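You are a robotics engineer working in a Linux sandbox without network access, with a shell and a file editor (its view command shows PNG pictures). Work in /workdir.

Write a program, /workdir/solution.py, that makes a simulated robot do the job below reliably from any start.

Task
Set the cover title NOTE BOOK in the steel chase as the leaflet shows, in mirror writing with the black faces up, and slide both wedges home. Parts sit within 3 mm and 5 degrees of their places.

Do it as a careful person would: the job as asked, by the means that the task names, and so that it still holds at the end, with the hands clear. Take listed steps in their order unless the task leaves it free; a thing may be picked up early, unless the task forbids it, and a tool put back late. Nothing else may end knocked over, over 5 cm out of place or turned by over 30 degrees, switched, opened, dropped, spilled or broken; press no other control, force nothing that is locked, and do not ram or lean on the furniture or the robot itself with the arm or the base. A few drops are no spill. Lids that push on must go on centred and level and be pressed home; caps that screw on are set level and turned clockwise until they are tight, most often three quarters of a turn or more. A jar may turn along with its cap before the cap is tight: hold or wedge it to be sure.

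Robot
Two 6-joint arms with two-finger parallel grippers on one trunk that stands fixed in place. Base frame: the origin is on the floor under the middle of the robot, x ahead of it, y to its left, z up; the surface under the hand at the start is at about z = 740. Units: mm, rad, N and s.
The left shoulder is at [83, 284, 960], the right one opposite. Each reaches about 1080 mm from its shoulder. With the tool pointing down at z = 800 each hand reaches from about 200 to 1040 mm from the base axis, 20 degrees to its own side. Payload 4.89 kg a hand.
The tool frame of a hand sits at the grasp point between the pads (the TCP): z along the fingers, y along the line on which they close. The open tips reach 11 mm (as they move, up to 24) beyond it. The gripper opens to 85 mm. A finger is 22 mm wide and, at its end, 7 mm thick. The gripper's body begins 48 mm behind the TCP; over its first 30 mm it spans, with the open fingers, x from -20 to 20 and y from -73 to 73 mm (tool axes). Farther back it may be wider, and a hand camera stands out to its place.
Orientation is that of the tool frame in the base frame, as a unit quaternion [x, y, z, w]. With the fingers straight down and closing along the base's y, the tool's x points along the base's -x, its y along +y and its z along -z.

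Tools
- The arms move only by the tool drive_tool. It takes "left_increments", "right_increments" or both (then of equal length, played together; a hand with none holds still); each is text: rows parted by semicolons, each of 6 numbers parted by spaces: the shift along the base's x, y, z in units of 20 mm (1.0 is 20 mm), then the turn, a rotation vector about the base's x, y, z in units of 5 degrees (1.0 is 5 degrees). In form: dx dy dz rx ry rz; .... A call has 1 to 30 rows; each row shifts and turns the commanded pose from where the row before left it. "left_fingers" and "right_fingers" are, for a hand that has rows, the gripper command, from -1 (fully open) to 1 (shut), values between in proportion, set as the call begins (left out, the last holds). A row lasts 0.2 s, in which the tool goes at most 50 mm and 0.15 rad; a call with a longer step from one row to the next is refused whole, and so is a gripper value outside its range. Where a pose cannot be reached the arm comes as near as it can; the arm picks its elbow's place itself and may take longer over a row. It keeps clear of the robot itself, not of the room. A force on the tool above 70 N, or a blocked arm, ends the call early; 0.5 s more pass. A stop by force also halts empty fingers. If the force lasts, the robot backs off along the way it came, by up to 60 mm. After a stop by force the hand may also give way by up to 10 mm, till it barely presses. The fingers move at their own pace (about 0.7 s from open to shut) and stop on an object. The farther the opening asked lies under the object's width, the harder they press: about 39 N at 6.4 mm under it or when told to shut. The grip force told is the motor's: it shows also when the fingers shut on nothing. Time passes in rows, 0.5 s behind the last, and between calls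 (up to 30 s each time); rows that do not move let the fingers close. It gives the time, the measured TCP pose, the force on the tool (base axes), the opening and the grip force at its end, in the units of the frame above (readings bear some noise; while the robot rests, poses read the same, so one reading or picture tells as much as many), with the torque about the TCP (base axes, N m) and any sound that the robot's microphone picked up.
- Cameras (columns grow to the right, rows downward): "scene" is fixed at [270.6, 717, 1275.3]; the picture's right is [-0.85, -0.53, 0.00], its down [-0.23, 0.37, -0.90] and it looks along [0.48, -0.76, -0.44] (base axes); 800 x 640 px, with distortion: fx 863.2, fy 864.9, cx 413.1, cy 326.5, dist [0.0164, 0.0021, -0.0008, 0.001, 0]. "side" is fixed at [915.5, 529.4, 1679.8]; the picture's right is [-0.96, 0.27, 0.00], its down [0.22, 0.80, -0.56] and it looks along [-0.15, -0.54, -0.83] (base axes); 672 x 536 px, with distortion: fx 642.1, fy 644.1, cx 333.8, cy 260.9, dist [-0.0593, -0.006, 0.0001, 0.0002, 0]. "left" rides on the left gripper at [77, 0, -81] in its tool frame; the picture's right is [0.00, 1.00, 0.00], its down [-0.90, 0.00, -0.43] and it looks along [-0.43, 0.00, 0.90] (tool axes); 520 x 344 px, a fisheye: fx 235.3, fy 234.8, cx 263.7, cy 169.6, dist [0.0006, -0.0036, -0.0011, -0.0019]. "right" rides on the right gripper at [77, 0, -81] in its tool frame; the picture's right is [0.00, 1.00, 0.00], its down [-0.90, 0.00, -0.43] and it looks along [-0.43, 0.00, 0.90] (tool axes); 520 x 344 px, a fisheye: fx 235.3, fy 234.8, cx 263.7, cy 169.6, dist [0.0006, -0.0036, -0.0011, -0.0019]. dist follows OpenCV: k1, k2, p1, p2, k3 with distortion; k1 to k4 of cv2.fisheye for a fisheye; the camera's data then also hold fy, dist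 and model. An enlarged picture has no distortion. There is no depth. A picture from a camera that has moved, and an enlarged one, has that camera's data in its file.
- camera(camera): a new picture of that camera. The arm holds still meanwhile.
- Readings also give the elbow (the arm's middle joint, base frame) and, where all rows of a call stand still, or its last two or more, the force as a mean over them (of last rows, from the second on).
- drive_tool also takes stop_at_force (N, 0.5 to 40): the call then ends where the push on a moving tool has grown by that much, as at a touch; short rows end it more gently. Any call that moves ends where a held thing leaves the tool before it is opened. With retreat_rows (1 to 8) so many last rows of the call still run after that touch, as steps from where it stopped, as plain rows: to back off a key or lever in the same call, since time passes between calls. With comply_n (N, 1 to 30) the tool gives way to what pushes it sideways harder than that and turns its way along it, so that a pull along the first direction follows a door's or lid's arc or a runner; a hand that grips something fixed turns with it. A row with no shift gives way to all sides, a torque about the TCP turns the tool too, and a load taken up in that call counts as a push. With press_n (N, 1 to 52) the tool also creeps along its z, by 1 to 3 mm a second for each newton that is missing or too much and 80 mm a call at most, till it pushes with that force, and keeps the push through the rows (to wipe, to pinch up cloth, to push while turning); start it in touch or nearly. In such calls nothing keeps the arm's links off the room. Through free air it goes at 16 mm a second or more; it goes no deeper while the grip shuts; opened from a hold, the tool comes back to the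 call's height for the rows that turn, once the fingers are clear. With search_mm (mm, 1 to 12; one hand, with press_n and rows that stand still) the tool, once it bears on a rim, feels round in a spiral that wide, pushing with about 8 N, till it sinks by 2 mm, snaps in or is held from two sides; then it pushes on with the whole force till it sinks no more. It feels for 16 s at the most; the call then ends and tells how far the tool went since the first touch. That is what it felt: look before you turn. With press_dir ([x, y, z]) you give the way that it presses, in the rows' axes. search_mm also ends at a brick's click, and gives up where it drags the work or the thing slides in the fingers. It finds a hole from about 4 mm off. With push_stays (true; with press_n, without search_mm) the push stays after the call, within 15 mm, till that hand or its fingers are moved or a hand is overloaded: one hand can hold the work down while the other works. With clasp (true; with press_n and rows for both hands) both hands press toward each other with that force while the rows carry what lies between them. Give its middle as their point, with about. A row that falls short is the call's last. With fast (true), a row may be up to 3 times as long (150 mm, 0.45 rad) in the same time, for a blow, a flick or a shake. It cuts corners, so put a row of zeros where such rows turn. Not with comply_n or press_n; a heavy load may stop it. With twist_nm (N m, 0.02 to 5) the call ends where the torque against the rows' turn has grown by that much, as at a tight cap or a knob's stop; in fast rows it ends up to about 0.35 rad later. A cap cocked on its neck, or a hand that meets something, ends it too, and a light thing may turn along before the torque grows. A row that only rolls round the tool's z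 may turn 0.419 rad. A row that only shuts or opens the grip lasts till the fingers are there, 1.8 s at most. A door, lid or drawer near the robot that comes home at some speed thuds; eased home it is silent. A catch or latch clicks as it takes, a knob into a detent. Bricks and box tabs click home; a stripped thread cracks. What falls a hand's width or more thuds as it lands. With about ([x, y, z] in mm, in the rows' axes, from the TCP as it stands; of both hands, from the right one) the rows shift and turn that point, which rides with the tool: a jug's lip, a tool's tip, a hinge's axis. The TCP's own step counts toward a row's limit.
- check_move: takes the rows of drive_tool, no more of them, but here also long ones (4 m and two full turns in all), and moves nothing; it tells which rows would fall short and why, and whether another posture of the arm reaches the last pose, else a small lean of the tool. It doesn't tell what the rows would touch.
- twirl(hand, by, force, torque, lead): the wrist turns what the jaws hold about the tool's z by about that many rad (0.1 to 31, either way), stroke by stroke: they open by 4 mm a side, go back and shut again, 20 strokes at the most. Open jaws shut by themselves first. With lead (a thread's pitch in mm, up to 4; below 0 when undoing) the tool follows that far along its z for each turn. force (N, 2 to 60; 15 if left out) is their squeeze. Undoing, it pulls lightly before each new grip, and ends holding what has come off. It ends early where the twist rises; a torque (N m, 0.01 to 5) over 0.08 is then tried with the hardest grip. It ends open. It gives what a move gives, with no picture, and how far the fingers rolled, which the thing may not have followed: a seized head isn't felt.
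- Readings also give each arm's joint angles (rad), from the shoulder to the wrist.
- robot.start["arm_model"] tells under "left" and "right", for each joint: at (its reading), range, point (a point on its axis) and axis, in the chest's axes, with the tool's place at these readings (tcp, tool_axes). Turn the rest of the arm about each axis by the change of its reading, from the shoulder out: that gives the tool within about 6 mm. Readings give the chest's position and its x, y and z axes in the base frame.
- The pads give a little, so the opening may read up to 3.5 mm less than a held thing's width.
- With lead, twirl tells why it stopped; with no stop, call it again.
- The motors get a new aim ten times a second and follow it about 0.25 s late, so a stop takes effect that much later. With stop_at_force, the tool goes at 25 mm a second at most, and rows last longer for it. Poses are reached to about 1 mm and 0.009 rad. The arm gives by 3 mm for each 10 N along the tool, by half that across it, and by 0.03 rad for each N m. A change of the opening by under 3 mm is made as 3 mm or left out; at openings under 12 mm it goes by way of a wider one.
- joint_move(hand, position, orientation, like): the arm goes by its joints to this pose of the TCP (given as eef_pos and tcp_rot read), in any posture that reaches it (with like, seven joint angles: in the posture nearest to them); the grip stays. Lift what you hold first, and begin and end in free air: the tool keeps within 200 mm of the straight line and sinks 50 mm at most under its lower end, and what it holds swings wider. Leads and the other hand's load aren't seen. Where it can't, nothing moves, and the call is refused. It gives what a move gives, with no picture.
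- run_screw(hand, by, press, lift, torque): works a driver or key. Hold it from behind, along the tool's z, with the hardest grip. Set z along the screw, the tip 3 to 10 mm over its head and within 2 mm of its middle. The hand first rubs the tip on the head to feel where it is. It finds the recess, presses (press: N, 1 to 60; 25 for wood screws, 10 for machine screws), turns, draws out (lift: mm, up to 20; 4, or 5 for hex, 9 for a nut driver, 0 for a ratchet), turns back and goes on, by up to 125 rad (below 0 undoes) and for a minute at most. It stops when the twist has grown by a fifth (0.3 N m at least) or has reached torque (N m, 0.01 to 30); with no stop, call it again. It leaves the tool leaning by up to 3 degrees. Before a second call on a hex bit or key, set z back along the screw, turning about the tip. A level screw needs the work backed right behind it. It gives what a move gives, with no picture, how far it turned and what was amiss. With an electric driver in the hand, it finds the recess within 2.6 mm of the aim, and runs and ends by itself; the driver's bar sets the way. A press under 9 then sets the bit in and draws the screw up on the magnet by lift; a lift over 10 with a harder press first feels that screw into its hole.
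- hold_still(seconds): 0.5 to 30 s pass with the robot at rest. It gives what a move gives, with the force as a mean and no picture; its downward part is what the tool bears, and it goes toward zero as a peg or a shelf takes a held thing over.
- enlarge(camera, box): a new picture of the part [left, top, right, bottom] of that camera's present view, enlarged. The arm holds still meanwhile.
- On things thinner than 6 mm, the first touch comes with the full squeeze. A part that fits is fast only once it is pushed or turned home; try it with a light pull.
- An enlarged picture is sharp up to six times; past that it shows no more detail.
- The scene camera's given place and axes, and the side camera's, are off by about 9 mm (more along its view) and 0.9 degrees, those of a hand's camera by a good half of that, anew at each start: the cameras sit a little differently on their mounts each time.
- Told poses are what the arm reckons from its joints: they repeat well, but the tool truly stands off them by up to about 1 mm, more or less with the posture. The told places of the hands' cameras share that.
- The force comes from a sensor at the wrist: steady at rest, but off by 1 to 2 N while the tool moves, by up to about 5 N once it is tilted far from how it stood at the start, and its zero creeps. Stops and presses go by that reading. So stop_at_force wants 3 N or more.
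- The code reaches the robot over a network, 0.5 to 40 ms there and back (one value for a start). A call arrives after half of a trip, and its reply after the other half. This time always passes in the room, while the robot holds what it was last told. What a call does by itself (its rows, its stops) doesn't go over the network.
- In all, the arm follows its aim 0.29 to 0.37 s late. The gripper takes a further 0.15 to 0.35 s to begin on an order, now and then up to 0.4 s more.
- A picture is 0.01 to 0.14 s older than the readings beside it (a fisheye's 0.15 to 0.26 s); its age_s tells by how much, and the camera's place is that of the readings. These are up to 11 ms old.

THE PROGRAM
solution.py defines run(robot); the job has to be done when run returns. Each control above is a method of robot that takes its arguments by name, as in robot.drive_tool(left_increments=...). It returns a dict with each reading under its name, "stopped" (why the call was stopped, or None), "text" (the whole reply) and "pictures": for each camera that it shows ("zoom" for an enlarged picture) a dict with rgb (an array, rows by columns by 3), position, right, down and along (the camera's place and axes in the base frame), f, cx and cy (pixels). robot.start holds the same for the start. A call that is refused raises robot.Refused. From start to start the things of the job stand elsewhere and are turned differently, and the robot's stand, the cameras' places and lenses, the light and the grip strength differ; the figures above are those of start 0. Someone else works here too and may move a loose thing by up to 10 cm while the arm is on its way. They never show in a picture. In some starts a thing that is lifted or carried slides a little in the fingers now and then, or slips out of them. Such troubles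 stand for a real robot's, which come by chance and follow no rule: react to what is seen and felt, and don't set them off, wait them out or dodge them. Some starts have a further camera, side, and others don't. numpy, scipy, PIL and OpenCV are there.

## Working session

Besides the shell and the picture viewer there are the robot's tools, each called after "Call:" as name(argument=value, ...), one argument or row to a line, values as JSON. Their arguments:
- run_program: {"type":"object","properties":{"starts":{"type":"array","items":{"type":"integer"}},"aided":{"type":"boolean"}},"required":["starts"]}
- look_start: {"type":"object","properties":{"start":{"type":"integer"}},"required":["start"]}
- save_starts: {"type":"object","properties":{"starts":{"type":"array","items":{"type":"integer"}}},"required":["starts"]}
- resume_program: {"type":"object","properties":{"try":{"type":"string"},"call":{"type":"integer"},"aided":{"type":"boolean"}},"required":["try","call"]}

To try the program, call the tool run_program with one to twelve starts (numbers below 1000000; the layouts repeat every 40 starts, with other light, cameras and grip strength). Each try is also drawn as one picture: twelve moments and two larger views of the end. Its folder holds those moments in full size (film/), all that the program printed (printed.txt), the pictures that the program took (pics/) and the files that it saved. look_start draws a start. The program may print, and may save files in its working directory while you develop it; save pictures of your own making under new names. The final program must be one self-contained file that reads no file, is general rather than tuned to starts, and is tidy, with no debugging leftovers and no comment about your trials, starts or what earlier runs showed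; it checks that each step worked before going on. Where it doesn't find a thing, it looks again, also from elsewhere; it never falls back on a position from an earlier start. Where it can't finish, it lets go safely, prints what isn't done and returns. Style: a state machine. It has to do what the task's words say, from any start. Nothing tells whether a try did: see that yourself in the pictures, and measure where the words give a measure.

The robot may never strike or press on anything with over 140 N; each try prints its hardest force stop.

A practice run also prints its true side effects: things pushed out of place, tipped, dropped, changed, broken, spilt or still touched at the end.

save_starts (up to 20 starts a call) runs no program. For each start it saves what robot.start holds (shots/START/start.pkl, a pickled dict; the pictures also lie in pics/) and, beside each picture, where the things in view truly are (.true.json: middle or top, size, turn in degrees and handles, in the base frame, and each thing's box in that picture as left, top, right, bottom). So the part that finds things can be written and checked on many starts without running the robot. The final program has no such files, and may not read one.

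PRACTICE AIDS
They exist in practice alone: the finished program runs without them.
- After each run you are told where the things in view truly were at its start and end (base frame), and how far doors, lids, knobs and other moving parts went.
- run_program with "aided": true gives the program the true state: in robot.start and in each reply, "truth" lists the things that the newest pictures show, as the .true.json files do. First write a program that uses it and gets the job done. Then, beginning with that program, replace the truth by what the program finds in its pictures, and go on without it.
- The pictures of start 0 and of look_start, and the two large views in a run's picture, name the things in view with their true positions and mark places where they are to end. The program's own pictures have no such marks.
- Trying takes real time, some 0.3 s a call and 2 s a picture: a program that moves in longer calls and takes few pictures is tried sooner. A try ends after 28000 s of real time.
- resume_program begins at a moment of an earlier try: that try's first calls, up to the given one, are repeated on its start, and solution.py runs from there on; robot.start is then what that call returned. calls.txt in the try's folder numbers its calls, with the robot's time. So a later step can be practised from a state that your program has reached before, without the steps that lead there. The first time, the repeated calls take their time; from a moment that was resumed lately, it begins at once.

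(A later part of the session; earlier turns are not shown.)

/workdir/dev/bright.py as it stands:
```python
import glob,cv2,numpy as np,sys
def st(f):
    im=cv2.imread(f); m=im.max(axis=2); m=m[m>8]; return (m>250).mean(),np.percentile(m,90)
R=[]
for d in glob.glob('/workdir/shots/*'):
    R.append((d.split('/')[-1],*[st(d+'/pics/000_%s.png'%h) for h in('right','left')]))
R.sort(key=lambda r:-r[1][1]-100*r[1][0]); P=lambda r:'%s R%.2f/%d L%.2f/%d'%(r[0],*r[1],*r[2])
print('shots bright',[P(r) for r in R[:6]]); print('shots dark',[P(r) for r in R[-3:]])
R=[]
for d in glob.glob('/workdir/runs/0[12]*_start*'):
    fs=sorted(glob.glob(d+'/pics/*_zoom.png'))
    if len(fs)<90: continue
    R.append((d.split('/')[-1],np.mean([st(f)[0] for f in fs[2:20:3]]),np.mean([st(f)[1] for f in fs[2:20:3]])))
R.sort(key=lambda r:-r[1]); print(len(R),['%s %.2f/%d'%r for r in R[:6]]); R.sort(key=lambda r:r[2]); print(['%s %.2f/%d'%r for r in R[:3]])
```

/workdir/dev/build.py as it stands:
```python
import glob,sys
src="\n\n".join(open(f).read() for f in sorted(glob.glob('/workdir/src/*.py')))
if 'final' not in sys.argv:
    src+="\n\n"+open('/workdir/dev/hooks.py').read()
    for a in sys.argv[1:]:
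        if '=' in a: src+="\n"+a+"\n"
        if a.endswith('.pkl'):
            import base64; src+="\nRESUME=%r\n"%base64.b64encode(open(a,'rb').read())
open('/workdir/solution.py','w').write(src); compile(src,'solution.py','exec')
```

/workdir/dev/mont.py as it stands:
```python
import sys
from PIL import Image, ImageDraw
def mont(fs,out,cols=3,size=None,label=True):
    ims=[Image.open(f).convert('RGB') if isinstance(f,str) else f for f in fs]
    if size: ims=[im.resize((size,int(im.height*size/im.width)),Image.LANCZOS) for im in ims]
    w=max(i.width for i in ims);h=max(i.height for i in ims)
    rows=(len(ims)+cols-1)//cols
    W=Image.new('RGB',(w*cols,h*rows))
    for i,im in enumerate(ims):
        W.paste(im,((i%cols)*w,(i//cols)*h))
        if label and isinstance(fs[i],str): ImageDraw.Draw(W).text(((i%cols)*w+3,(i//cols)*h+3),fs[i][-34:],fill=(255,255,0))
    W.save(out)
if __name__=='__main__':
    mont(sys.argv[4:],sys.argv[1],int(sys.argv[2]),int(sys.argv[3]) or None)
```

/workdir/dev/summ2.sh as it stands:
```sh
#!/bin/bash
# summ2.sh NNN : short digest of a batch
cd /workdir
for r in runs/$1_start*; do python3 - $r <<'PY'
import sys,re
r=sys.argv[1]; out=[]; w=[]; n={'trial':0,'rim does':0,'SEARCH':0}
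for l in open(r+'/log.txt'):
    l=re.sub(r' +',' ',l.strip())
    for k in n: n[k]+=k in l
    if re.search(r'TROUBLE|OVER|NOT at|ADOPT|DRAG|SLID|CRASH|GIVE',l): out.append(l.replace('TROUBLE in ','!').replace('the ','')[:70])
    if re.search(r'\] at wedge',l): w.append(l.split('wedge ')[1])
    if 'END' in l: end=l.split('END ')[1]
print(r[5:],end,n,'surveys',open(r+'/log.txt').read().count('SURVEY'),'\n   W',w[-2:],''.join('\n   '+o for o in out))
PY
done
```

Call:
run_program(
  starts=[2011,3010,3018],
  aided=true,
)

```text
start 2011: the program ran to its end; ended at 1618 s after 769 calls; force stops 0; side effects: none; picture: runs/028_start2011/film.png
truly, at the start (base frame, mm): steel chase middle [781.0, -220.0, 761.0], turned -90.0 degrees; long beech bar middle [957.0, -541.0, 761.0], turned 157.0 degrees; short beech block middle [637.0, -293.0, 749.0], turned -176.0 degrees; lead spacer middle [753.0, 19.0, 761.0], turned 18.0 degrees; brass letter e middle [960.0, 76.0, 764.0], turned -113.0 degrees; brass letter t middle [852.0, 16.0, 764.0], turned -116.0 degrees; brass letter o middle [880.0, 94.0, 764.0], turned 148.0 degrees; brass letter n middle [634.0, 66.0, 752.0], turned -127.0 degrees; lead spacer middle [779.0, 172.0, 761.0], turned 89.0 degrees; brass letter k middle [882.0, -26.0, 764.0], turned 100.0 degrees; brass letter o middle [812.0, -84.0, 764.0], turned 25.0 degrees; brass letter o middle [674.0, -87.0, 764.0], turned -96.0 degrees; brass letter b middle [814.0, 81.0, 764.0], turned 145.0 degrees; brass line rule middle [871.0, -460.0, 764.0], turned -90.0 degrees; short tapered stick middle [709.0, -536.0, 761.0], turned -106.0 degrees; long tapered stick middle [810.0, -460.0, 761.0], turned -90.0 degrees
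truly, at the end (base frame, mm): steel chase middle [781.0, -220.0, 761.0], turned -90.0 degrees; long beech bar middle [836.0, -201.0, 768.0], turned -90.0 degrees; short beech block middle [797.0, -150.0, 768.0], turned -90.0 degrees; lead spacer middle [813.0, -173.0, 768.0], turned -90.0 degrees; brass letter e middle [813.0, -191.0, 771.0], turned -90.0 degrees; brass letter t middle [813.0, -210.0, 771.0], turned -90.0 degrees; brass letter o middle [780.0, -238.0, 771.0], turned 90.0 degrees; brass letter n middle [813.0, -255.0, 771.0], turned -90.0 degrees; lead spacer middle [780.0, -173.0, 768.0], turned 90.0 degrees; brass letter k middle [780.0, -194.0, 771.0], turned -90.0 degrees; brass letter o middle [813.0, -231.0, 771.0], turned -90.0 degrees; brass letter o middle [780.0, -216.0, 771.0], turned 90.0 degrees; brass letter b middle [780.0, -259.0, 771.0], turned -90.0 degrees; brass line rule middle [797.0, -215.0, 771.0], turned -90.0 degrees; short tapered stick middle [807.0, -279.0, 768.0], turned -90.0 degrees; long tapered stick middle [747.0, -201.0, 768.0], turned -90.0 degrees
The forme is set and locked.

start 3010: the program ran to its end; ended at 1381 s after 616 calls; force stops 0; side effects: none; picture: runs/028_start3010/film.png
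truly, at the start (base frame, mm): steel chase middle [731.0, -70.0, 761.0], turned -90.0 degrees; long beech bar middle [918.0, -377.0, 761.0], turned -88.0 degrees; short beech block middle [583.0, -307.0, 755.0], turned -145.0 degrees; lead spacer middle [693.0, 250.0, 761.0], turned -40.0 degrees; brass letter e middle [758.0, 171.0, 764.0], turned 33.0 degrees; brass letter t middle [794.0, 254.0, 764.0], turned -80.0 degrees; brass letter o middle [802.0, 205.0, 764.0], turned 151.0 degrees; brass letter n middle [587.0, -47.0, 752.0], turned 57.0 degrees; lead spacer middle [827.0, 318.0, 761.0], turned -85.0 degrees; brass letter k middle [776.0, 92.0, 764.0], turned -168.0 degrees; brass letter o middle [889.0, 261.0, 764.0], turned 137.0 degrees; brass letter o middle [639.0, 269.0, 764.0], turned 39.0 degrees; brass letter b middle [945.0, 216.0, 758.0], turned 52.0 degrees; brass line rule middle [821.0, -310.0, 764.0], turned -90.0 degrees; short tapered stick middle [668.0, -284.0, 761.0], turned -141.0 degrees; long tapered stick middle [727.0, -417.0, 761.0], turned -13.0 degrees
truly, at the end (base frame, mm): steel chase middle [731.0, -70.0, 761.0], turned -90.0 degrees; long beech bar middle [786.0, -51.0, 768.0], turned 90.0 degrees; short beech block middle [747.0, 0.0, 768.0], turned -90.0 degrees; lead spacer middle [763.0, -23.0, 768.0], turned -90.0 degrees; brass letter e middle [763.0, -40.0, 771.0], turned -90.0 degrees; brass letter t middle [763.0, -59.0, 771.0], turned -90.0 degrees; brass letter o middle [763.0, -81.0, 771.0], turned -90.0 degrees; brass letter n middle [763.0, -105.0, 771.0], turned 90.0 degrees; lead spacer middle [730.0, -23.0, 768.0], turned 90.0 degrees; brass letter k middle [730.0, -43.0, 771.0], turned -90.0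 degrees; brass letter o middle [730.0, -88.0, 771.0], turned 90.0 degrees; brass letter o middle [730.0, -66.0, 771.0], turned 90.0 degrees; brass letter b middle [730.0, -109.0, 771.0], turned -90.0 degrees; brass line rule middle [747.0, -65.0, 771.0], turned 90.0 degrees; short tapered stick middle [757.0, -129.0, 768.0], turned -90.0 degrees; long tapered stick middle [697.0, -51.0, 768.0], turned -90.0 degrees
The forme is set and locked.

start 3018: the program ran to its end; ended at 1202 s after 570 calls; force stops 0; side effects: none; picture: runs/028_start3018/film.png
truly, at the start (base frame, mm): steel chase middle [631.0, -170.0, 761.0], turned -90.0 degrees; long beech bar middle [818.0, -499.0, 761.0], turned 138.0 degrees; short beech block middle [477.0, -149.0, 749.0], turned -84.0 degrees; lead spacer middle [493.0, 148.0, 749.0], turned -142.0 degrees; brass letter e middle [638.0, 156.0, 764.0], turned 48.0 degrees; brass letter t middle [714.0, 65.0, 764.0], turned 73.0 degrees; brass letter o middle [727.0, 166.0, 764.0], turned 128.0 degrees; brass letter n middle [587.0, -2.0, 764.0], turned -97.0 degrees; lead spacer middle [828.0, 103.0, 761.0], turned 29.0 degrees; brass letter k middle [815.0, -58.0, 764.0], turned 2.0 degrees; brass letter o middle [643.0, -33.0, 764.0], turned -102.0 degrees; brass letter o middle [482.0, -107.0, 753.0], turned 117.0 degrees; brass letter b middle [821.0, 159.0, 764.0], turned -178.0 degrees; brass line rule middle [695.0, -426.0, 764.0], turned -40.0 degrees; short tapered stick middle [490.0, -430.0, 756.0], turned -41.0 degrees; long tapered stick middle [661.0, -525.0, 761.0], turned -26.0 degrees
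truly, at the end (base frame, mm): steel chase middle [631.0, -170.0, 761.0], turned -90.0 degrees; long beech bar middle [686.0, -151.0, 768.0], turned 90.0 degrees; short beech block middle [647.0, -100.0, 768.0], turned 90.0 degrees; lead spacer middle [630.0, -123.0, 768.0], turned 90.0 degrees; brass letter e middle [664.0, -140.0, 771.0], turned -90.0 degrees; brass letter t middle [664.0, -159.0, 771.0], turned -90.0 degrees; brass letter o middle [630.0, -188.0, 771.0], turned 90.0 degrees; brass letter n middle [664.0, -205.0, 771.0], turned -90.0 degrees; lead spacer middle [664.0, -123.0, 768.0], turned 90.0 degrees; brass letter k middle [630.0, -143.0, 771.0], turned -90.0 degrees; brass letter o middle [664.0, -181.0, 771.0], turned 90.0 degrees; brass letter o middle [630.0, -166.0, 771.0], turned 90.0 degrees; brass letter b middle [630.0, -209.0, 771.0], turned -90.0 degrees; brass line rule middle [647.0, -165.0, 771.0], turned -90.0 degrees; short tapered stick middle [657.0, -229.0, 768.0], turned -90.0 degrees; long tapered stick middle [597.0, -151.0, 768.0], turned -90.0 degrees
The forme is set and locked.
```

```bash
cd /workdir; dev/summ2.sh 027 | cut -c1-170 | head -70
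```

```text
Traceback (most recent call last):
  File "<stdin>", line 3, in <module>
FileNotFoundError: [Errno 2] No such file or directory: 'runs/027_start*/log.txt'
```

```bash
cd /workdir; for r in runs/028_*; do echo $r $(grep END $r/log.txt | cut -d' ' -f3-) "NOT at:" $(grep -c "NOT at" $r/log.txt) "adopted:" $(grep -c ADOPT $r/log.txt) "search:" $(grep -c SEARCH $r/log.txt) "surveys:" $(grep -c SURVEY $r/log.txt); grep "at wedge" $r/log.txt | tail -2 | cut -c1-60; done; grep "CHOOSE\|rec \|SEARCH" runs/028_start2011/log.txt | awk '/CHOOSE/{c[$3]++} END{for(k=0;k<17;k++) printf "%d:%d ",k,c[k]; print ""}'; grep "rec " runs/028_start2011/log.txt | awk '{r=$6; if($6!~/^r[01]/) r=$7; if (substr(r,2)<0.74) printf "%s%s:%s ",$1,$5,r}'
```

```text
runs/028_start2011 calls 769 pics 218 sim 1618.5 real 1435 cpu 276 troubles 1 NOT at: 9 adopted: 0 search: 17 surveys: 2
[768]    at wedge r0.80 [-0.7 0.3] 0.0deg 
[768]    at wedge r1.00 [-0.5 -1.2] 0.0deg 
runs/028_start3010 calls 616 pics 120 sim 1381.3 real 1153 cpu 122 troubles 1 NOT at: 0 adopted: 0 search: 1 surveys: 1
[615]    at wedge r0.99 [-1.1 0.1] 0.0deg 
[615]    at wedge r1.00 [-0.3 -1. ] 0.0deg 
runs/028_start3018 calls 570 pics 128 sim 1201.9 real 1124 cpu 137 troubles 0 NOT at: 0 adopted: 0 search: 0 surveys: 1
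[569]    at wedge r1.00 [-1.7 -0.1] 0.0deg 
[569]    at wedge r1.00 [-0.4 -0.7] 0.0deg 
0:2 1:1 2:5 3:9 4:1 5:1 6:1 7:2 8:4 9:1 10:1 11:2 12:1 13:2 14:1 15:1 16:17 
[170]E:r0.46 [197]B:r0.71 [574]wedge:r0.71 [619]E:r0.72 [621]B:r0.68 [627]B:r0.60 [629]B:r0.57 [639]E:r0.46 [683]E:r0.47 [687]T:r0.68 [697]O:r0.60 [707]T:r0.57 [711]B:r0.69 
```

```bash
cd /workdir && export OMP_NUM_THREADS=1 OPENBLAS_NUM_THREADS=1 && ls src dev && wc -l src/*.py
```

```text
dev:
base.py
bright.py
build.py
chroma.py
collect.py
data.py
exp1.py
exp2.py
final_022.py
final_024.py
final_026.py
hooks.py
lastpics.py
leaf.png
lg.py
lg2.py
lib.py
lstat.py
m.png
m1.png
m2.png
mk2003.py
mont.py
pic.py
rebuild.py
rect.py
s2003.pkl
src_018
src_024
sub.py
summ.py
summ2.sh
t_cast.py
t_check.py
t_close.py
t_ghost.py
t_glare.py
t_hand.py
t_mem.py
t_mem2.py
t_num.py
t_over.py
t_rec.py
t_roll.py
t_roll2.py
t_roll3.py
t_roll4.py
t_site.py
t_stock.py
t_top.py
t_wedge.py
vt.py
x_wedge.py

src:
a_geometry.py
b_parts.py
c_view.py
d_site.py
e_recognise.py
f_arm.py
g_grips.py
h_shop.py
i_job.py
   125 src/a_geometry.py
   193 src/b_parts.py
   128 src/c_view.py
   219 src/d_site.py
   293 src/e_recognise.py
   254 src/f_arm.py
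   208 src/g_grips.py
   333 src/h_shop.py
   376 src/i_job.py
  2129 total
```

```bash
cd /workdir && python3 dev/build.py final && awk 'length>120' solution.py | wc -l && wc solution.py && python3 -c "import ast;ast.parse(open('solution.py').read())" && grep -n "open(\|pickle\|hooks\|truth" solution.py
```

```text
0
  2145  13299 110293 solution.py
```

```bash
cd /workdir && cp solution.py dev/final_029.py
```

```text
(no output)
```

Call:
run_program(
  starts=[2012,2013,2014,2015,2016,2017],
)

```text
start 2012: the program ran to its end; ended at 1052 s after 511 calls; force stops 0; side effects: none; picture: runs/029_start2012/film.png
truly, at the start (base frame, mm): steel chase middle [677.0, -289.0, 761.0], turned -19.0 degrees; long beech bar middle [831.0, -510.0, 761.0], turned -90.0 degrees; short beech block middle [568.0, -446.0, 761.0], turned 24.0 degrees; lead spacer middle [597.0, -127.0, 761.0], turned -70.0 degrees; brass letter e middle [870.0, -24.0, 764.0], turned -100.0 degrees; brass letter t middle [807.0, -22.0, 764.0], turned -29.0 degrees; brass letter o middle [733.0, 73.0, 764.0], turned 153.0 degrees; brass letter n middle [525.0, -166.0, 752.0], turned -173.0 degrees; lead spacer middle [667.0, 15.0, 761.0], turned 52.0 degrees; brass letter k middle [816.0, -120.0, 764.0], turned -111.0 degrees; brass letter o middle [826.0, 53.0, 764.0], turned -60.0 degrees; brass letter o middle [524.0, -12.0, 752.0], turned -17.0 degrees; brass letter b middle [712.0, 32.0, 764.0], turned 80.0 degrees; brass line rule middle [771.0, -510.0, 764.0], turned -90.0 degrees; short tapered stick middle [622.0, -582.0, 761.0], turned 51.0 degrees; long tapered stick middle [710.0, -510.0, 761.0], turned -90.0 degrees
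truly, at the end (base frame, mm): steel chase middle [677.0, -289.0, 761.0], turned -19.0 degrees; long beech bar middle [678.0, -231.0, 768.0], turned -19.0 degrees; short beech block middle [616.0, -251.0, 768.0], turned -19.0 degrees; lead spacer middle [643.0, -243.0, 768.0], turned 161.0 degrees; brass letter e middle [660.0, -249.0, 771.0], turned -19.0 degrees; brass letter t middle [678.0, -255.0, 771.0], turned -19.0 degrees; brass letter o middle [698.0, -262.0, 771.0], turned 161.0 degrees; brass letter n middle [721.0, -270.0, 771.0], turned -19.0 degrees; lead spacer middle [633.0, -275.0, 768.0], turned 161.0 degrees; brass letter k middle [652.0, -281.0, 771.0], turned -19.0 degrees; brass letter o middle [694.0, -296.0, 771.0], turned -19.0 degrees; brass letter o middle [673.0, -289.0, 771.0], turned 161.0 degrees; brass letter b middle [713.0, -302.0, 771.0], turned -19.0 degrees; brass line rule middle [679.0, -273.0, 771.0], turned 161.0 degrees; short tapered stick middle [741.0, -283.0, 768.0], turned -19.0 degrees; long tapered stick middle [648.0, -315.0, 768.0], turned -19.0 degrees
Trouble in step pick: the fingers did not close on the part
The forme is set and locked.

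start 2013: the program ran to its end; ended at 1097 s after 532 calls; force stops 0; side effects: none; picture: runs/029_start2013/film.png
truly, at the start (base frame, mm): steel chase middle [631.0, -170.0, 761.0], turned -90.0 degrees; long beech bar middle [835.0, -466.0, 760.0], turned 6.0 degrees; short beech block middle [496.0, -285.0, 757.0], turned 104.0 degrees; lead spacer middle [573.0, 2.0, 761.0], turned 131.0 degrees; brass letter e middle [861.0, 97.0, 753.0], turned -102.0 degrees; brass letter t middle [678.0, 154.0, 764.0], turned -155.0 degrees; brass letter o middle [642.0, 76.0, 764.0], turned 156.0 degrees; brass letter n middle [496.0, -16.0, 757.0], turned 172.0 degrees; lead spacer middle [796.0, 131.0, 761.0], turned 179.0 degrees; brass letter k middle [793.0, -70.0, 764.0], turned 10.0 degrees; brass letter o middle [614.0, 178.0, 764.0], turned 163.0 degrees; brass letter o middle [487.0, -78.0, 752.0], turned -123.0 degrees; brass letter b middle [733.0, 107.0, 764.0], turned 178.0 degrees; brass line rule middle [765.0, -513.0, 764.0], turned -15.0 degrees; short tapered stick middle [527.0, -346.0, 761.0], turned -122.0 degrees; long tapered stick middle [639.0, -519.0, 761.0], turned -137.0 degrees
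truly, at the end (base frame, mm): steel chase middle [631.0, -170.0, 761.0], turned -90.0 degrees; long beech bar middle [686.0, -151.0, 768.0], turned 90.0 degrees; short beech block middle [647.0, -100.0, 768.0], turned 90.0 degrees; lead spacer middle [664.0, -123.0, 768.0], turned -90.0 degrees; brass letter e middle [664.0, -140.0, 771.0], turned -90.0 degrees; brass letter t middle [664.0, -159.0, 771.0], turned -90.0 degrees; brass letter o middle [630.0, -166.0, 771.0], turned -90.0 degrees; brass letter n middle [664.0, -205.0, 771.0], turned 90.0 degrees; lead spacer middle [630.0, -123.0, 768.0], turned 90.0 degrees; brass letter k middle [630.0, -143.0, 771.0], turned -90.0 degrees; brass letter o middle [630.0, -188.0, 771.0], turned 90.0 degrees; brass letter o middle [664.0, -181.0, 771.0], turned -90.0 degrees; brass letter b middle [630.0, -209.0, 771.0], turned -90.0 degrees; brass line rule middle [647.0, -166.0, 771.0], turned -90.0 degrees; short tapered stick middle [657.0, -229.0, 768.0], turned -90.0 degrees; long tapered stick middle [597.0, -151.0, 768.0], turned -90.0 degrees
The forme is set and locked.

start 2014: the program ran to its end; ended at 1129 s after 532 calls; force stops 0; side effects: none; picture: runs/029_start2014/film.png
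truly, at the start (base frame, mm): steel chase middle [731.0, -120.0, 761.0], turned -90.0 degrees; long beech bar middle [881.0, -360.0, 761.0], turned -90.0 degrees; short beech block middle [574.0, -129.0, 749.0], turned 145.0 degrees; lead spacer middle [633.0, 252.0, 761.0], turned -44.0 degrees; brass letter e middle [767.0, 160.0, 764.0], turned 176.0 degrees; brass letter t middle [717.0, 11.0, 764.0], turned 118.0 degrees; brass letter o middle [718.0, 156.0, 764.0], turned 47.0 degrees; brass letter n middle [575.0, 93.0, 752.0], turned -95.0 degrees; lead spacer middle [736.0, 236.0, 761.0], turned -124.0 degrees; brass letter k middle [866.0, -154.0, 764.0], turned 49.0 degrees; brass letter o middle [722.0, 82.0, 764.0], turned 0.0 degrees; brass letter o middle [591.0, -39.0, 752.0], turned 168.0 degrees; brass letter b middle [828.0, 269.0, 764.0], turned -21.0 degrees; brass line rule middle [826.0, -402.0, 764.0], turned -69.0 degrees; short tapered stick middle [707.0, -462.0, 761.0], turned -86.0 degrees; long tapered stick middle [760.0, -360.0, 761.0], turned -90.0 degrees
truly, at the end (base frame, mm): steel chase middle [731.0, -120.0, 761.0], turned -90.0 degrees; long beech bar middle [786.0, -101.0, 768.0], turned 90.0 degrees; short beech block middle [747.0, -50.0, 768.0], turned -90.0 degrees; lead spacer middle [730.0, -73.0, 768.0], turned -90.0 degrees; brass letter e middle [764.0, -90.0, 771.0], turned -90.0 degrees; brass letter t middle [764.0, -109.0, 771.0], turned -90.0 degrees; brass letter o middle [730.0, -138.0, 771.0], turned -90.0 degrees; brass letter n middle [764.0, -155.0, 771.0], turned -90.0 degrees; lead spacer middle [764.0, -73.0, 768.0], turned 90.0 degrees; brass letter k middle [730.0, -93.0, 771.0], turned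 -90.0 degrees; brass letter o middle [730.0, -116.0, 771.0], turned -90.0 degrees; brass letter o middle [764.0, -131.0, 771.0], turned -90.0 degrees; brass letter b middle [730.0, -159.0, 771.0], turned -90.0 degrees; brass line rule middle [747.0, -115.0, 771.0], turned -90.0 degrees; short tapered stick middle [757.0, -179.0, 768.0], turned -90.0 degrees; long tapered stick middle [697.0, -101.0, 768.0], turned -90.0 degrees
The forme is set and locked.

start 2015: the program ran to its end; ended at 1279 s after 582 calls; force stops 0; side effects: none; picture: runs/029_start2015/film.png
truly, at the start (base frame, mm): steel chase middle [681.0, -170.0, 761.0], turned -90.0 degrees; long beech bar middle [831.0, -410.0, 761.0], turned -90.0 degrees; short beech block middle [606.0, -362.0, 761.0], turned 56.0 degrees; lead spacer middle [633.0, -7.0, 761.0], turned -106.0 degrees; brass letter e middle [817.0, 90.0, 764.0], turned 134.0 degrees; brass letter t middle [861.0, 63.0, 764.0], turned 49.0 degrees; brass letter o middle [815.0, 203.0, 764.0], turned -68.0 degrees; brass letter n middle [601.0, 193.0, 764.0], turned 174.0 degrees; lead spacer middle [750.0, 209.0, 761.0], turned -86.0 degrees; brass letter k middle [817.0, -236.0, 764.0], turned 113.0 degrees; brass letter o middle [699.0, 208.0, 764.0], turned -85.0 degrees; brass letter o middle [563.0, -270.0, 764.0], turned -80.0 degrees; brass letter b middle [714.0, 17.0, 764.0], turned -55.0 degrees; brass line rule middle [880.0, -493.0, 764.0], turned 112.0 degrees; short tapered stick middle [524.0, -156.0, 755.0], turned -112.0 degrees; long tapered stick middle [753.0, -435.0, 761.0], turned 81.0 degrees
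truly, at the end (base frame, mm): steel chase middle [681.0, -170.0, 761.0], turned -90.0 degrees; long beech bar middle [736.0, -151.0, 768.0], turned 90.0 degrees; short beech block middle [697.0, -100.0, 768.0], turned 90.0 degrees; lead spacer middle [714.0, -123.0, 768.0], turned 90.0 degrees; brass letter e middle [714.0, -140.0, 771.0], turned -90.0 degrees; brass letter t middle [714.0, -159.0, 771.0], turned -90.0 degrees; brass letter o middle [680.0, -188.0, 771.0], turned -90.0 degrees; brass letter n middle [714.0, -205.0, 771.0], turned -90.0 degrees; lead spacer middle [680.0, -123.0, 768.0], turned 90.0 degrees; brass letter k middle [680.0, -143.0, 771.0], turned -90.0 degrees; brass letter o middle [680.0, -166.0, 771.0], turned -90.0 degrees; brass letter o middle [714.0, -181.0, 771.0], turned 90.0 degrees; brass letter b middle [680.0, -209.0, 771.0], turned -90.0 degrees; brass line rule middle [697.0, -166.0, 771.0], turned 90.0 degrees; short tapered stick middle [707.0, -229.0, 768.0], turned -90.0 degrees; long tapered stick middle [647.0, -151.0, 768.0], turned -90.0 degrees
Trouble in step pick: the fingers did not close on the part
The forme is set and locked.

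start 2016: the program ran to its end; ended at 1642 s after 725 calls; force stops 0; side effects: none; picture: runs/029_start2016/film.png
truly, at the start (base frame, mm): steel chase middle [831.0, -120.0, 761.0], turned -90.0 degrees; long beech bar middle [937.0, -422.0, 761.0], turned 94.0 degrees; short beech block middle [720.0, -278.0, 761.0], turned 139.0 degrees; lead spacer middle [676.0, -5.0, 749.0], turned -54.0 degrees; brass letter e middle [856.0, 263.0, 764.0], turned -48.0 degrees; brass letter t middle [960.0, 111.0, 764.0], turned -17.0 degrees; brass letter o middle [915.0, 107.0, 764.0], turned 34.0 degrees; brass letter n middle [739.0, 253.0, 764.0], turned -54.0 degrees; lead spacer middle [916.0, 261.0, 761.0], turned 148.0 degrees; brass letter k middle [1010.0, -25.0, 764.0], turned 55.0 degrees; brass letter o middle [1001.0, 160.0, 764.0], turned 155.0 degrees; brass letter o middle [717.0, 56.0, 764.0], turned -122.0 degrees; brass letter b middle [856.0, 90.0, 764.0], turned 96.0 degrees; brass line rule middle [858.0, -449.0, 764.0], turned 178.0 degrees; short tapered stick middle [732.0, -451.0, 761.0], turned -172.0 degrees; long tapered stick middle [860.0, -360.0, 761.0], turned -90.0 degrees
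truly, at the end (base frame, mm): steel chase middle [831.0, -120.0, 761.0], turned -90.0 degrees; long beech bar middle [886.0, -101.0, 768.0], turned -90.0 degrees; short beech block middle [847.0, -50.0, 768.0], turned 90.0 degrees; lead spacer middle [864.0, -73.0, 768.0], turned 90.0 degrees; brass letter e middle [864.0, -90.0, 771.0], turned -90.0 degrees; brass letter t middle [864.0, -109.0, 771.0], turned -90.0 degrees; brass letter o middle [830.0, -116.0, 771.0], turned -90.0 degrees; brass letter n middle [864.0, -155.0, 771.0], turned -90.0 degrees; lead spacer middle [830.0, -73.0, 768.0], turned -90.0 degrees; brass letter k middle [830.0, -93.0, 771.0], turned -90.0 degrees; brass letter o middle [830.0, -138.0, 771.0], turned 90.0 degrees; brass letter o middle [864.0, -130.0, 771.0], turned -90.0 degrees; brass letter b middle [830.0, -159.0, 771.0], turned -90.0 degrees; brass line rule middle [847.0, -116.0, 771.0], turned -90.0 degrees; short tapered stick middle [857.0, -178.0, 768.0], turned -90.0 degrees; long tapered stick middle [797.0, -101.0, 768.0], turned -90.0 degrees
Trouble in step pick: the part slipped out of the fingers
Trouble in step pick: the part slipped out of the fingers
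Trouble in step carry: the part slipped out of the fingers
Trouble in step pick: the part slipped out of the fingers
Not done: wedge

start 2017: the program ran to its end; ended at 1110 s after 534 calls; force stops 0; side effects: none; picture: runs/029_start2017/film.png
truly, at the start (base frame, mm): steel chase middle [681.0, -120.0, 761.0], turned -90.0 degrees; long beech bar middle [878.0, -409.0, 761.0], turned 176.0 degrees; short beech block middle [546.0, -210.0, 756.0], turned -164.0 degrees; lead spacer middle [663.0, 129.0, 761.0], turned 21.0 degrees; brass letter e middle [810.0, 135.0, 764.0], turned 149.0 degrees; brass letter t middle [743.0, 126.0, 764.0], turned -59.0 degrees; brass letter o middle [865.0, 141.0, 764.0], turned 173.0 degrees; brass letter n middle [563.0, 3.0, 764.0], turned 68.0 degrees; lead spacer middle [692.0, 61.0, 761.0], turned 150.0 degrees; brass letter k middle [848.0, -207.0, 764.0], turned 167.0 degrees; brass letter o middle [690.0, 218.0, 764.0], turned 178.0 degrees; brass letter o middle [566.0, -74.0, 764.0], turned -11.0 degrees; brass letter b middle [816.0, 253.0, 764.0], turned 160.0 degrees; brass line rule middle [831.0, -461.0, 764.0], turned 178.0 degrees; short tapered stick middle [542.0, -352.0, 757.0], turned -68.0 degrees; long tapered stick middle [674.0, -397.0, 761.0], turned 149.0 degrees
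truly, at the end (base frame, mm): steel chase middle [681.0, -120.0, 761.0], turned -90.0 degrees; long beech bar middle [736.0, -101.0, 768.0], turned 90.0 degrees; short beech block middle [697.0, -50.0, 768.0], turned 90.0 degrees; lead spacer middle [680.0, -73.0, 768.0], turned -90.0 degrees; brass letter e middle [713.0, -90.0, 771.0], turned -90.0 degrees; brass letter t middle [713.0, -109.0, 771.0], turned -90.0 degrees; brass letter o middle [680.0, -116.0, 771.0], turned 90.0 degrees; brass letter n middle [713.0, -155.0, 771.0], turned -90.0 degrees; lead spacer middle [713.0, -73.0, 768.0], turned -90.0 degrees; brass letter k middle [680.0, -93.0, 771.0], turned -90.0 degrees; brass letter o middle [680.0, -138.0, 771.0], turned 90.0 degrees; brass letter o middle [713.0, -131.0, 771.0], turned 90.0 degrees; brass letter b middle [680.0, -159.0, 771.0], turned -90.0 degrees; brass line rule middle [697.0, -116.0, 771.0], turned -90.0 degrees; short tapered stick middle [707.0, -179.0, 768.0], turned -90.0 degrees; long tapered stick middle [647.0, -101.0, 768.0], turned -90.0 degrees
Trouble in step carry: the part slipped out of the fingers
The forme is set and locked.
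```

```bash
cd /workdir && export OMP_NUM_THREADS=1 OPENBLAS_NUM_THREADS=1 && cat dev/lastpics.py && python3 dev/lastpics.py 029 && ls runs/029_start2016 && cat runs/029_start2016/printed.txt
```

```text
import sys,glob
sys.path.insert(0,'/workdir/dev')
from mont import mont
from PIL import Image
ims=[]
for r in sorted(glob.glob('/workdir/runs/%s_start*'%sys.argv[1])):
    f=sorted(glob.glob(r+'/pics/*_zoom.png'),key=lambda f:int(f.split('/')[-1].split('_')[0]))[-1]
    print(f); ims.append(Image.open(f).convert('RGB'))
mont(ims,'/tmp/a.png',3,520)
/workdir/runs/029_start2012/pics/565_zoom.png
/workdir/runs/029_start2013/pics/587_zoom.png
/workdir/runs/029_start2014/pics/588_zoom.png
/workdir/runs/029_start2015/pics/640_zoom.png
/workdir/runs/029_start2016/pics/784_zoom.png
/workdir/runs/029_start2017/pics/588_zoom.png
calls.txt
film
film.png
pics
printed.txt
solution.py
Trouble in step pick: the part slipped out of the fingers
Trouble in step pick: the part slipped out of the fingers
Trouble in step carry: the part slipped out of the fingers
Trouble in step pick: the part slipped out of the fingers
Not done: wedge
```

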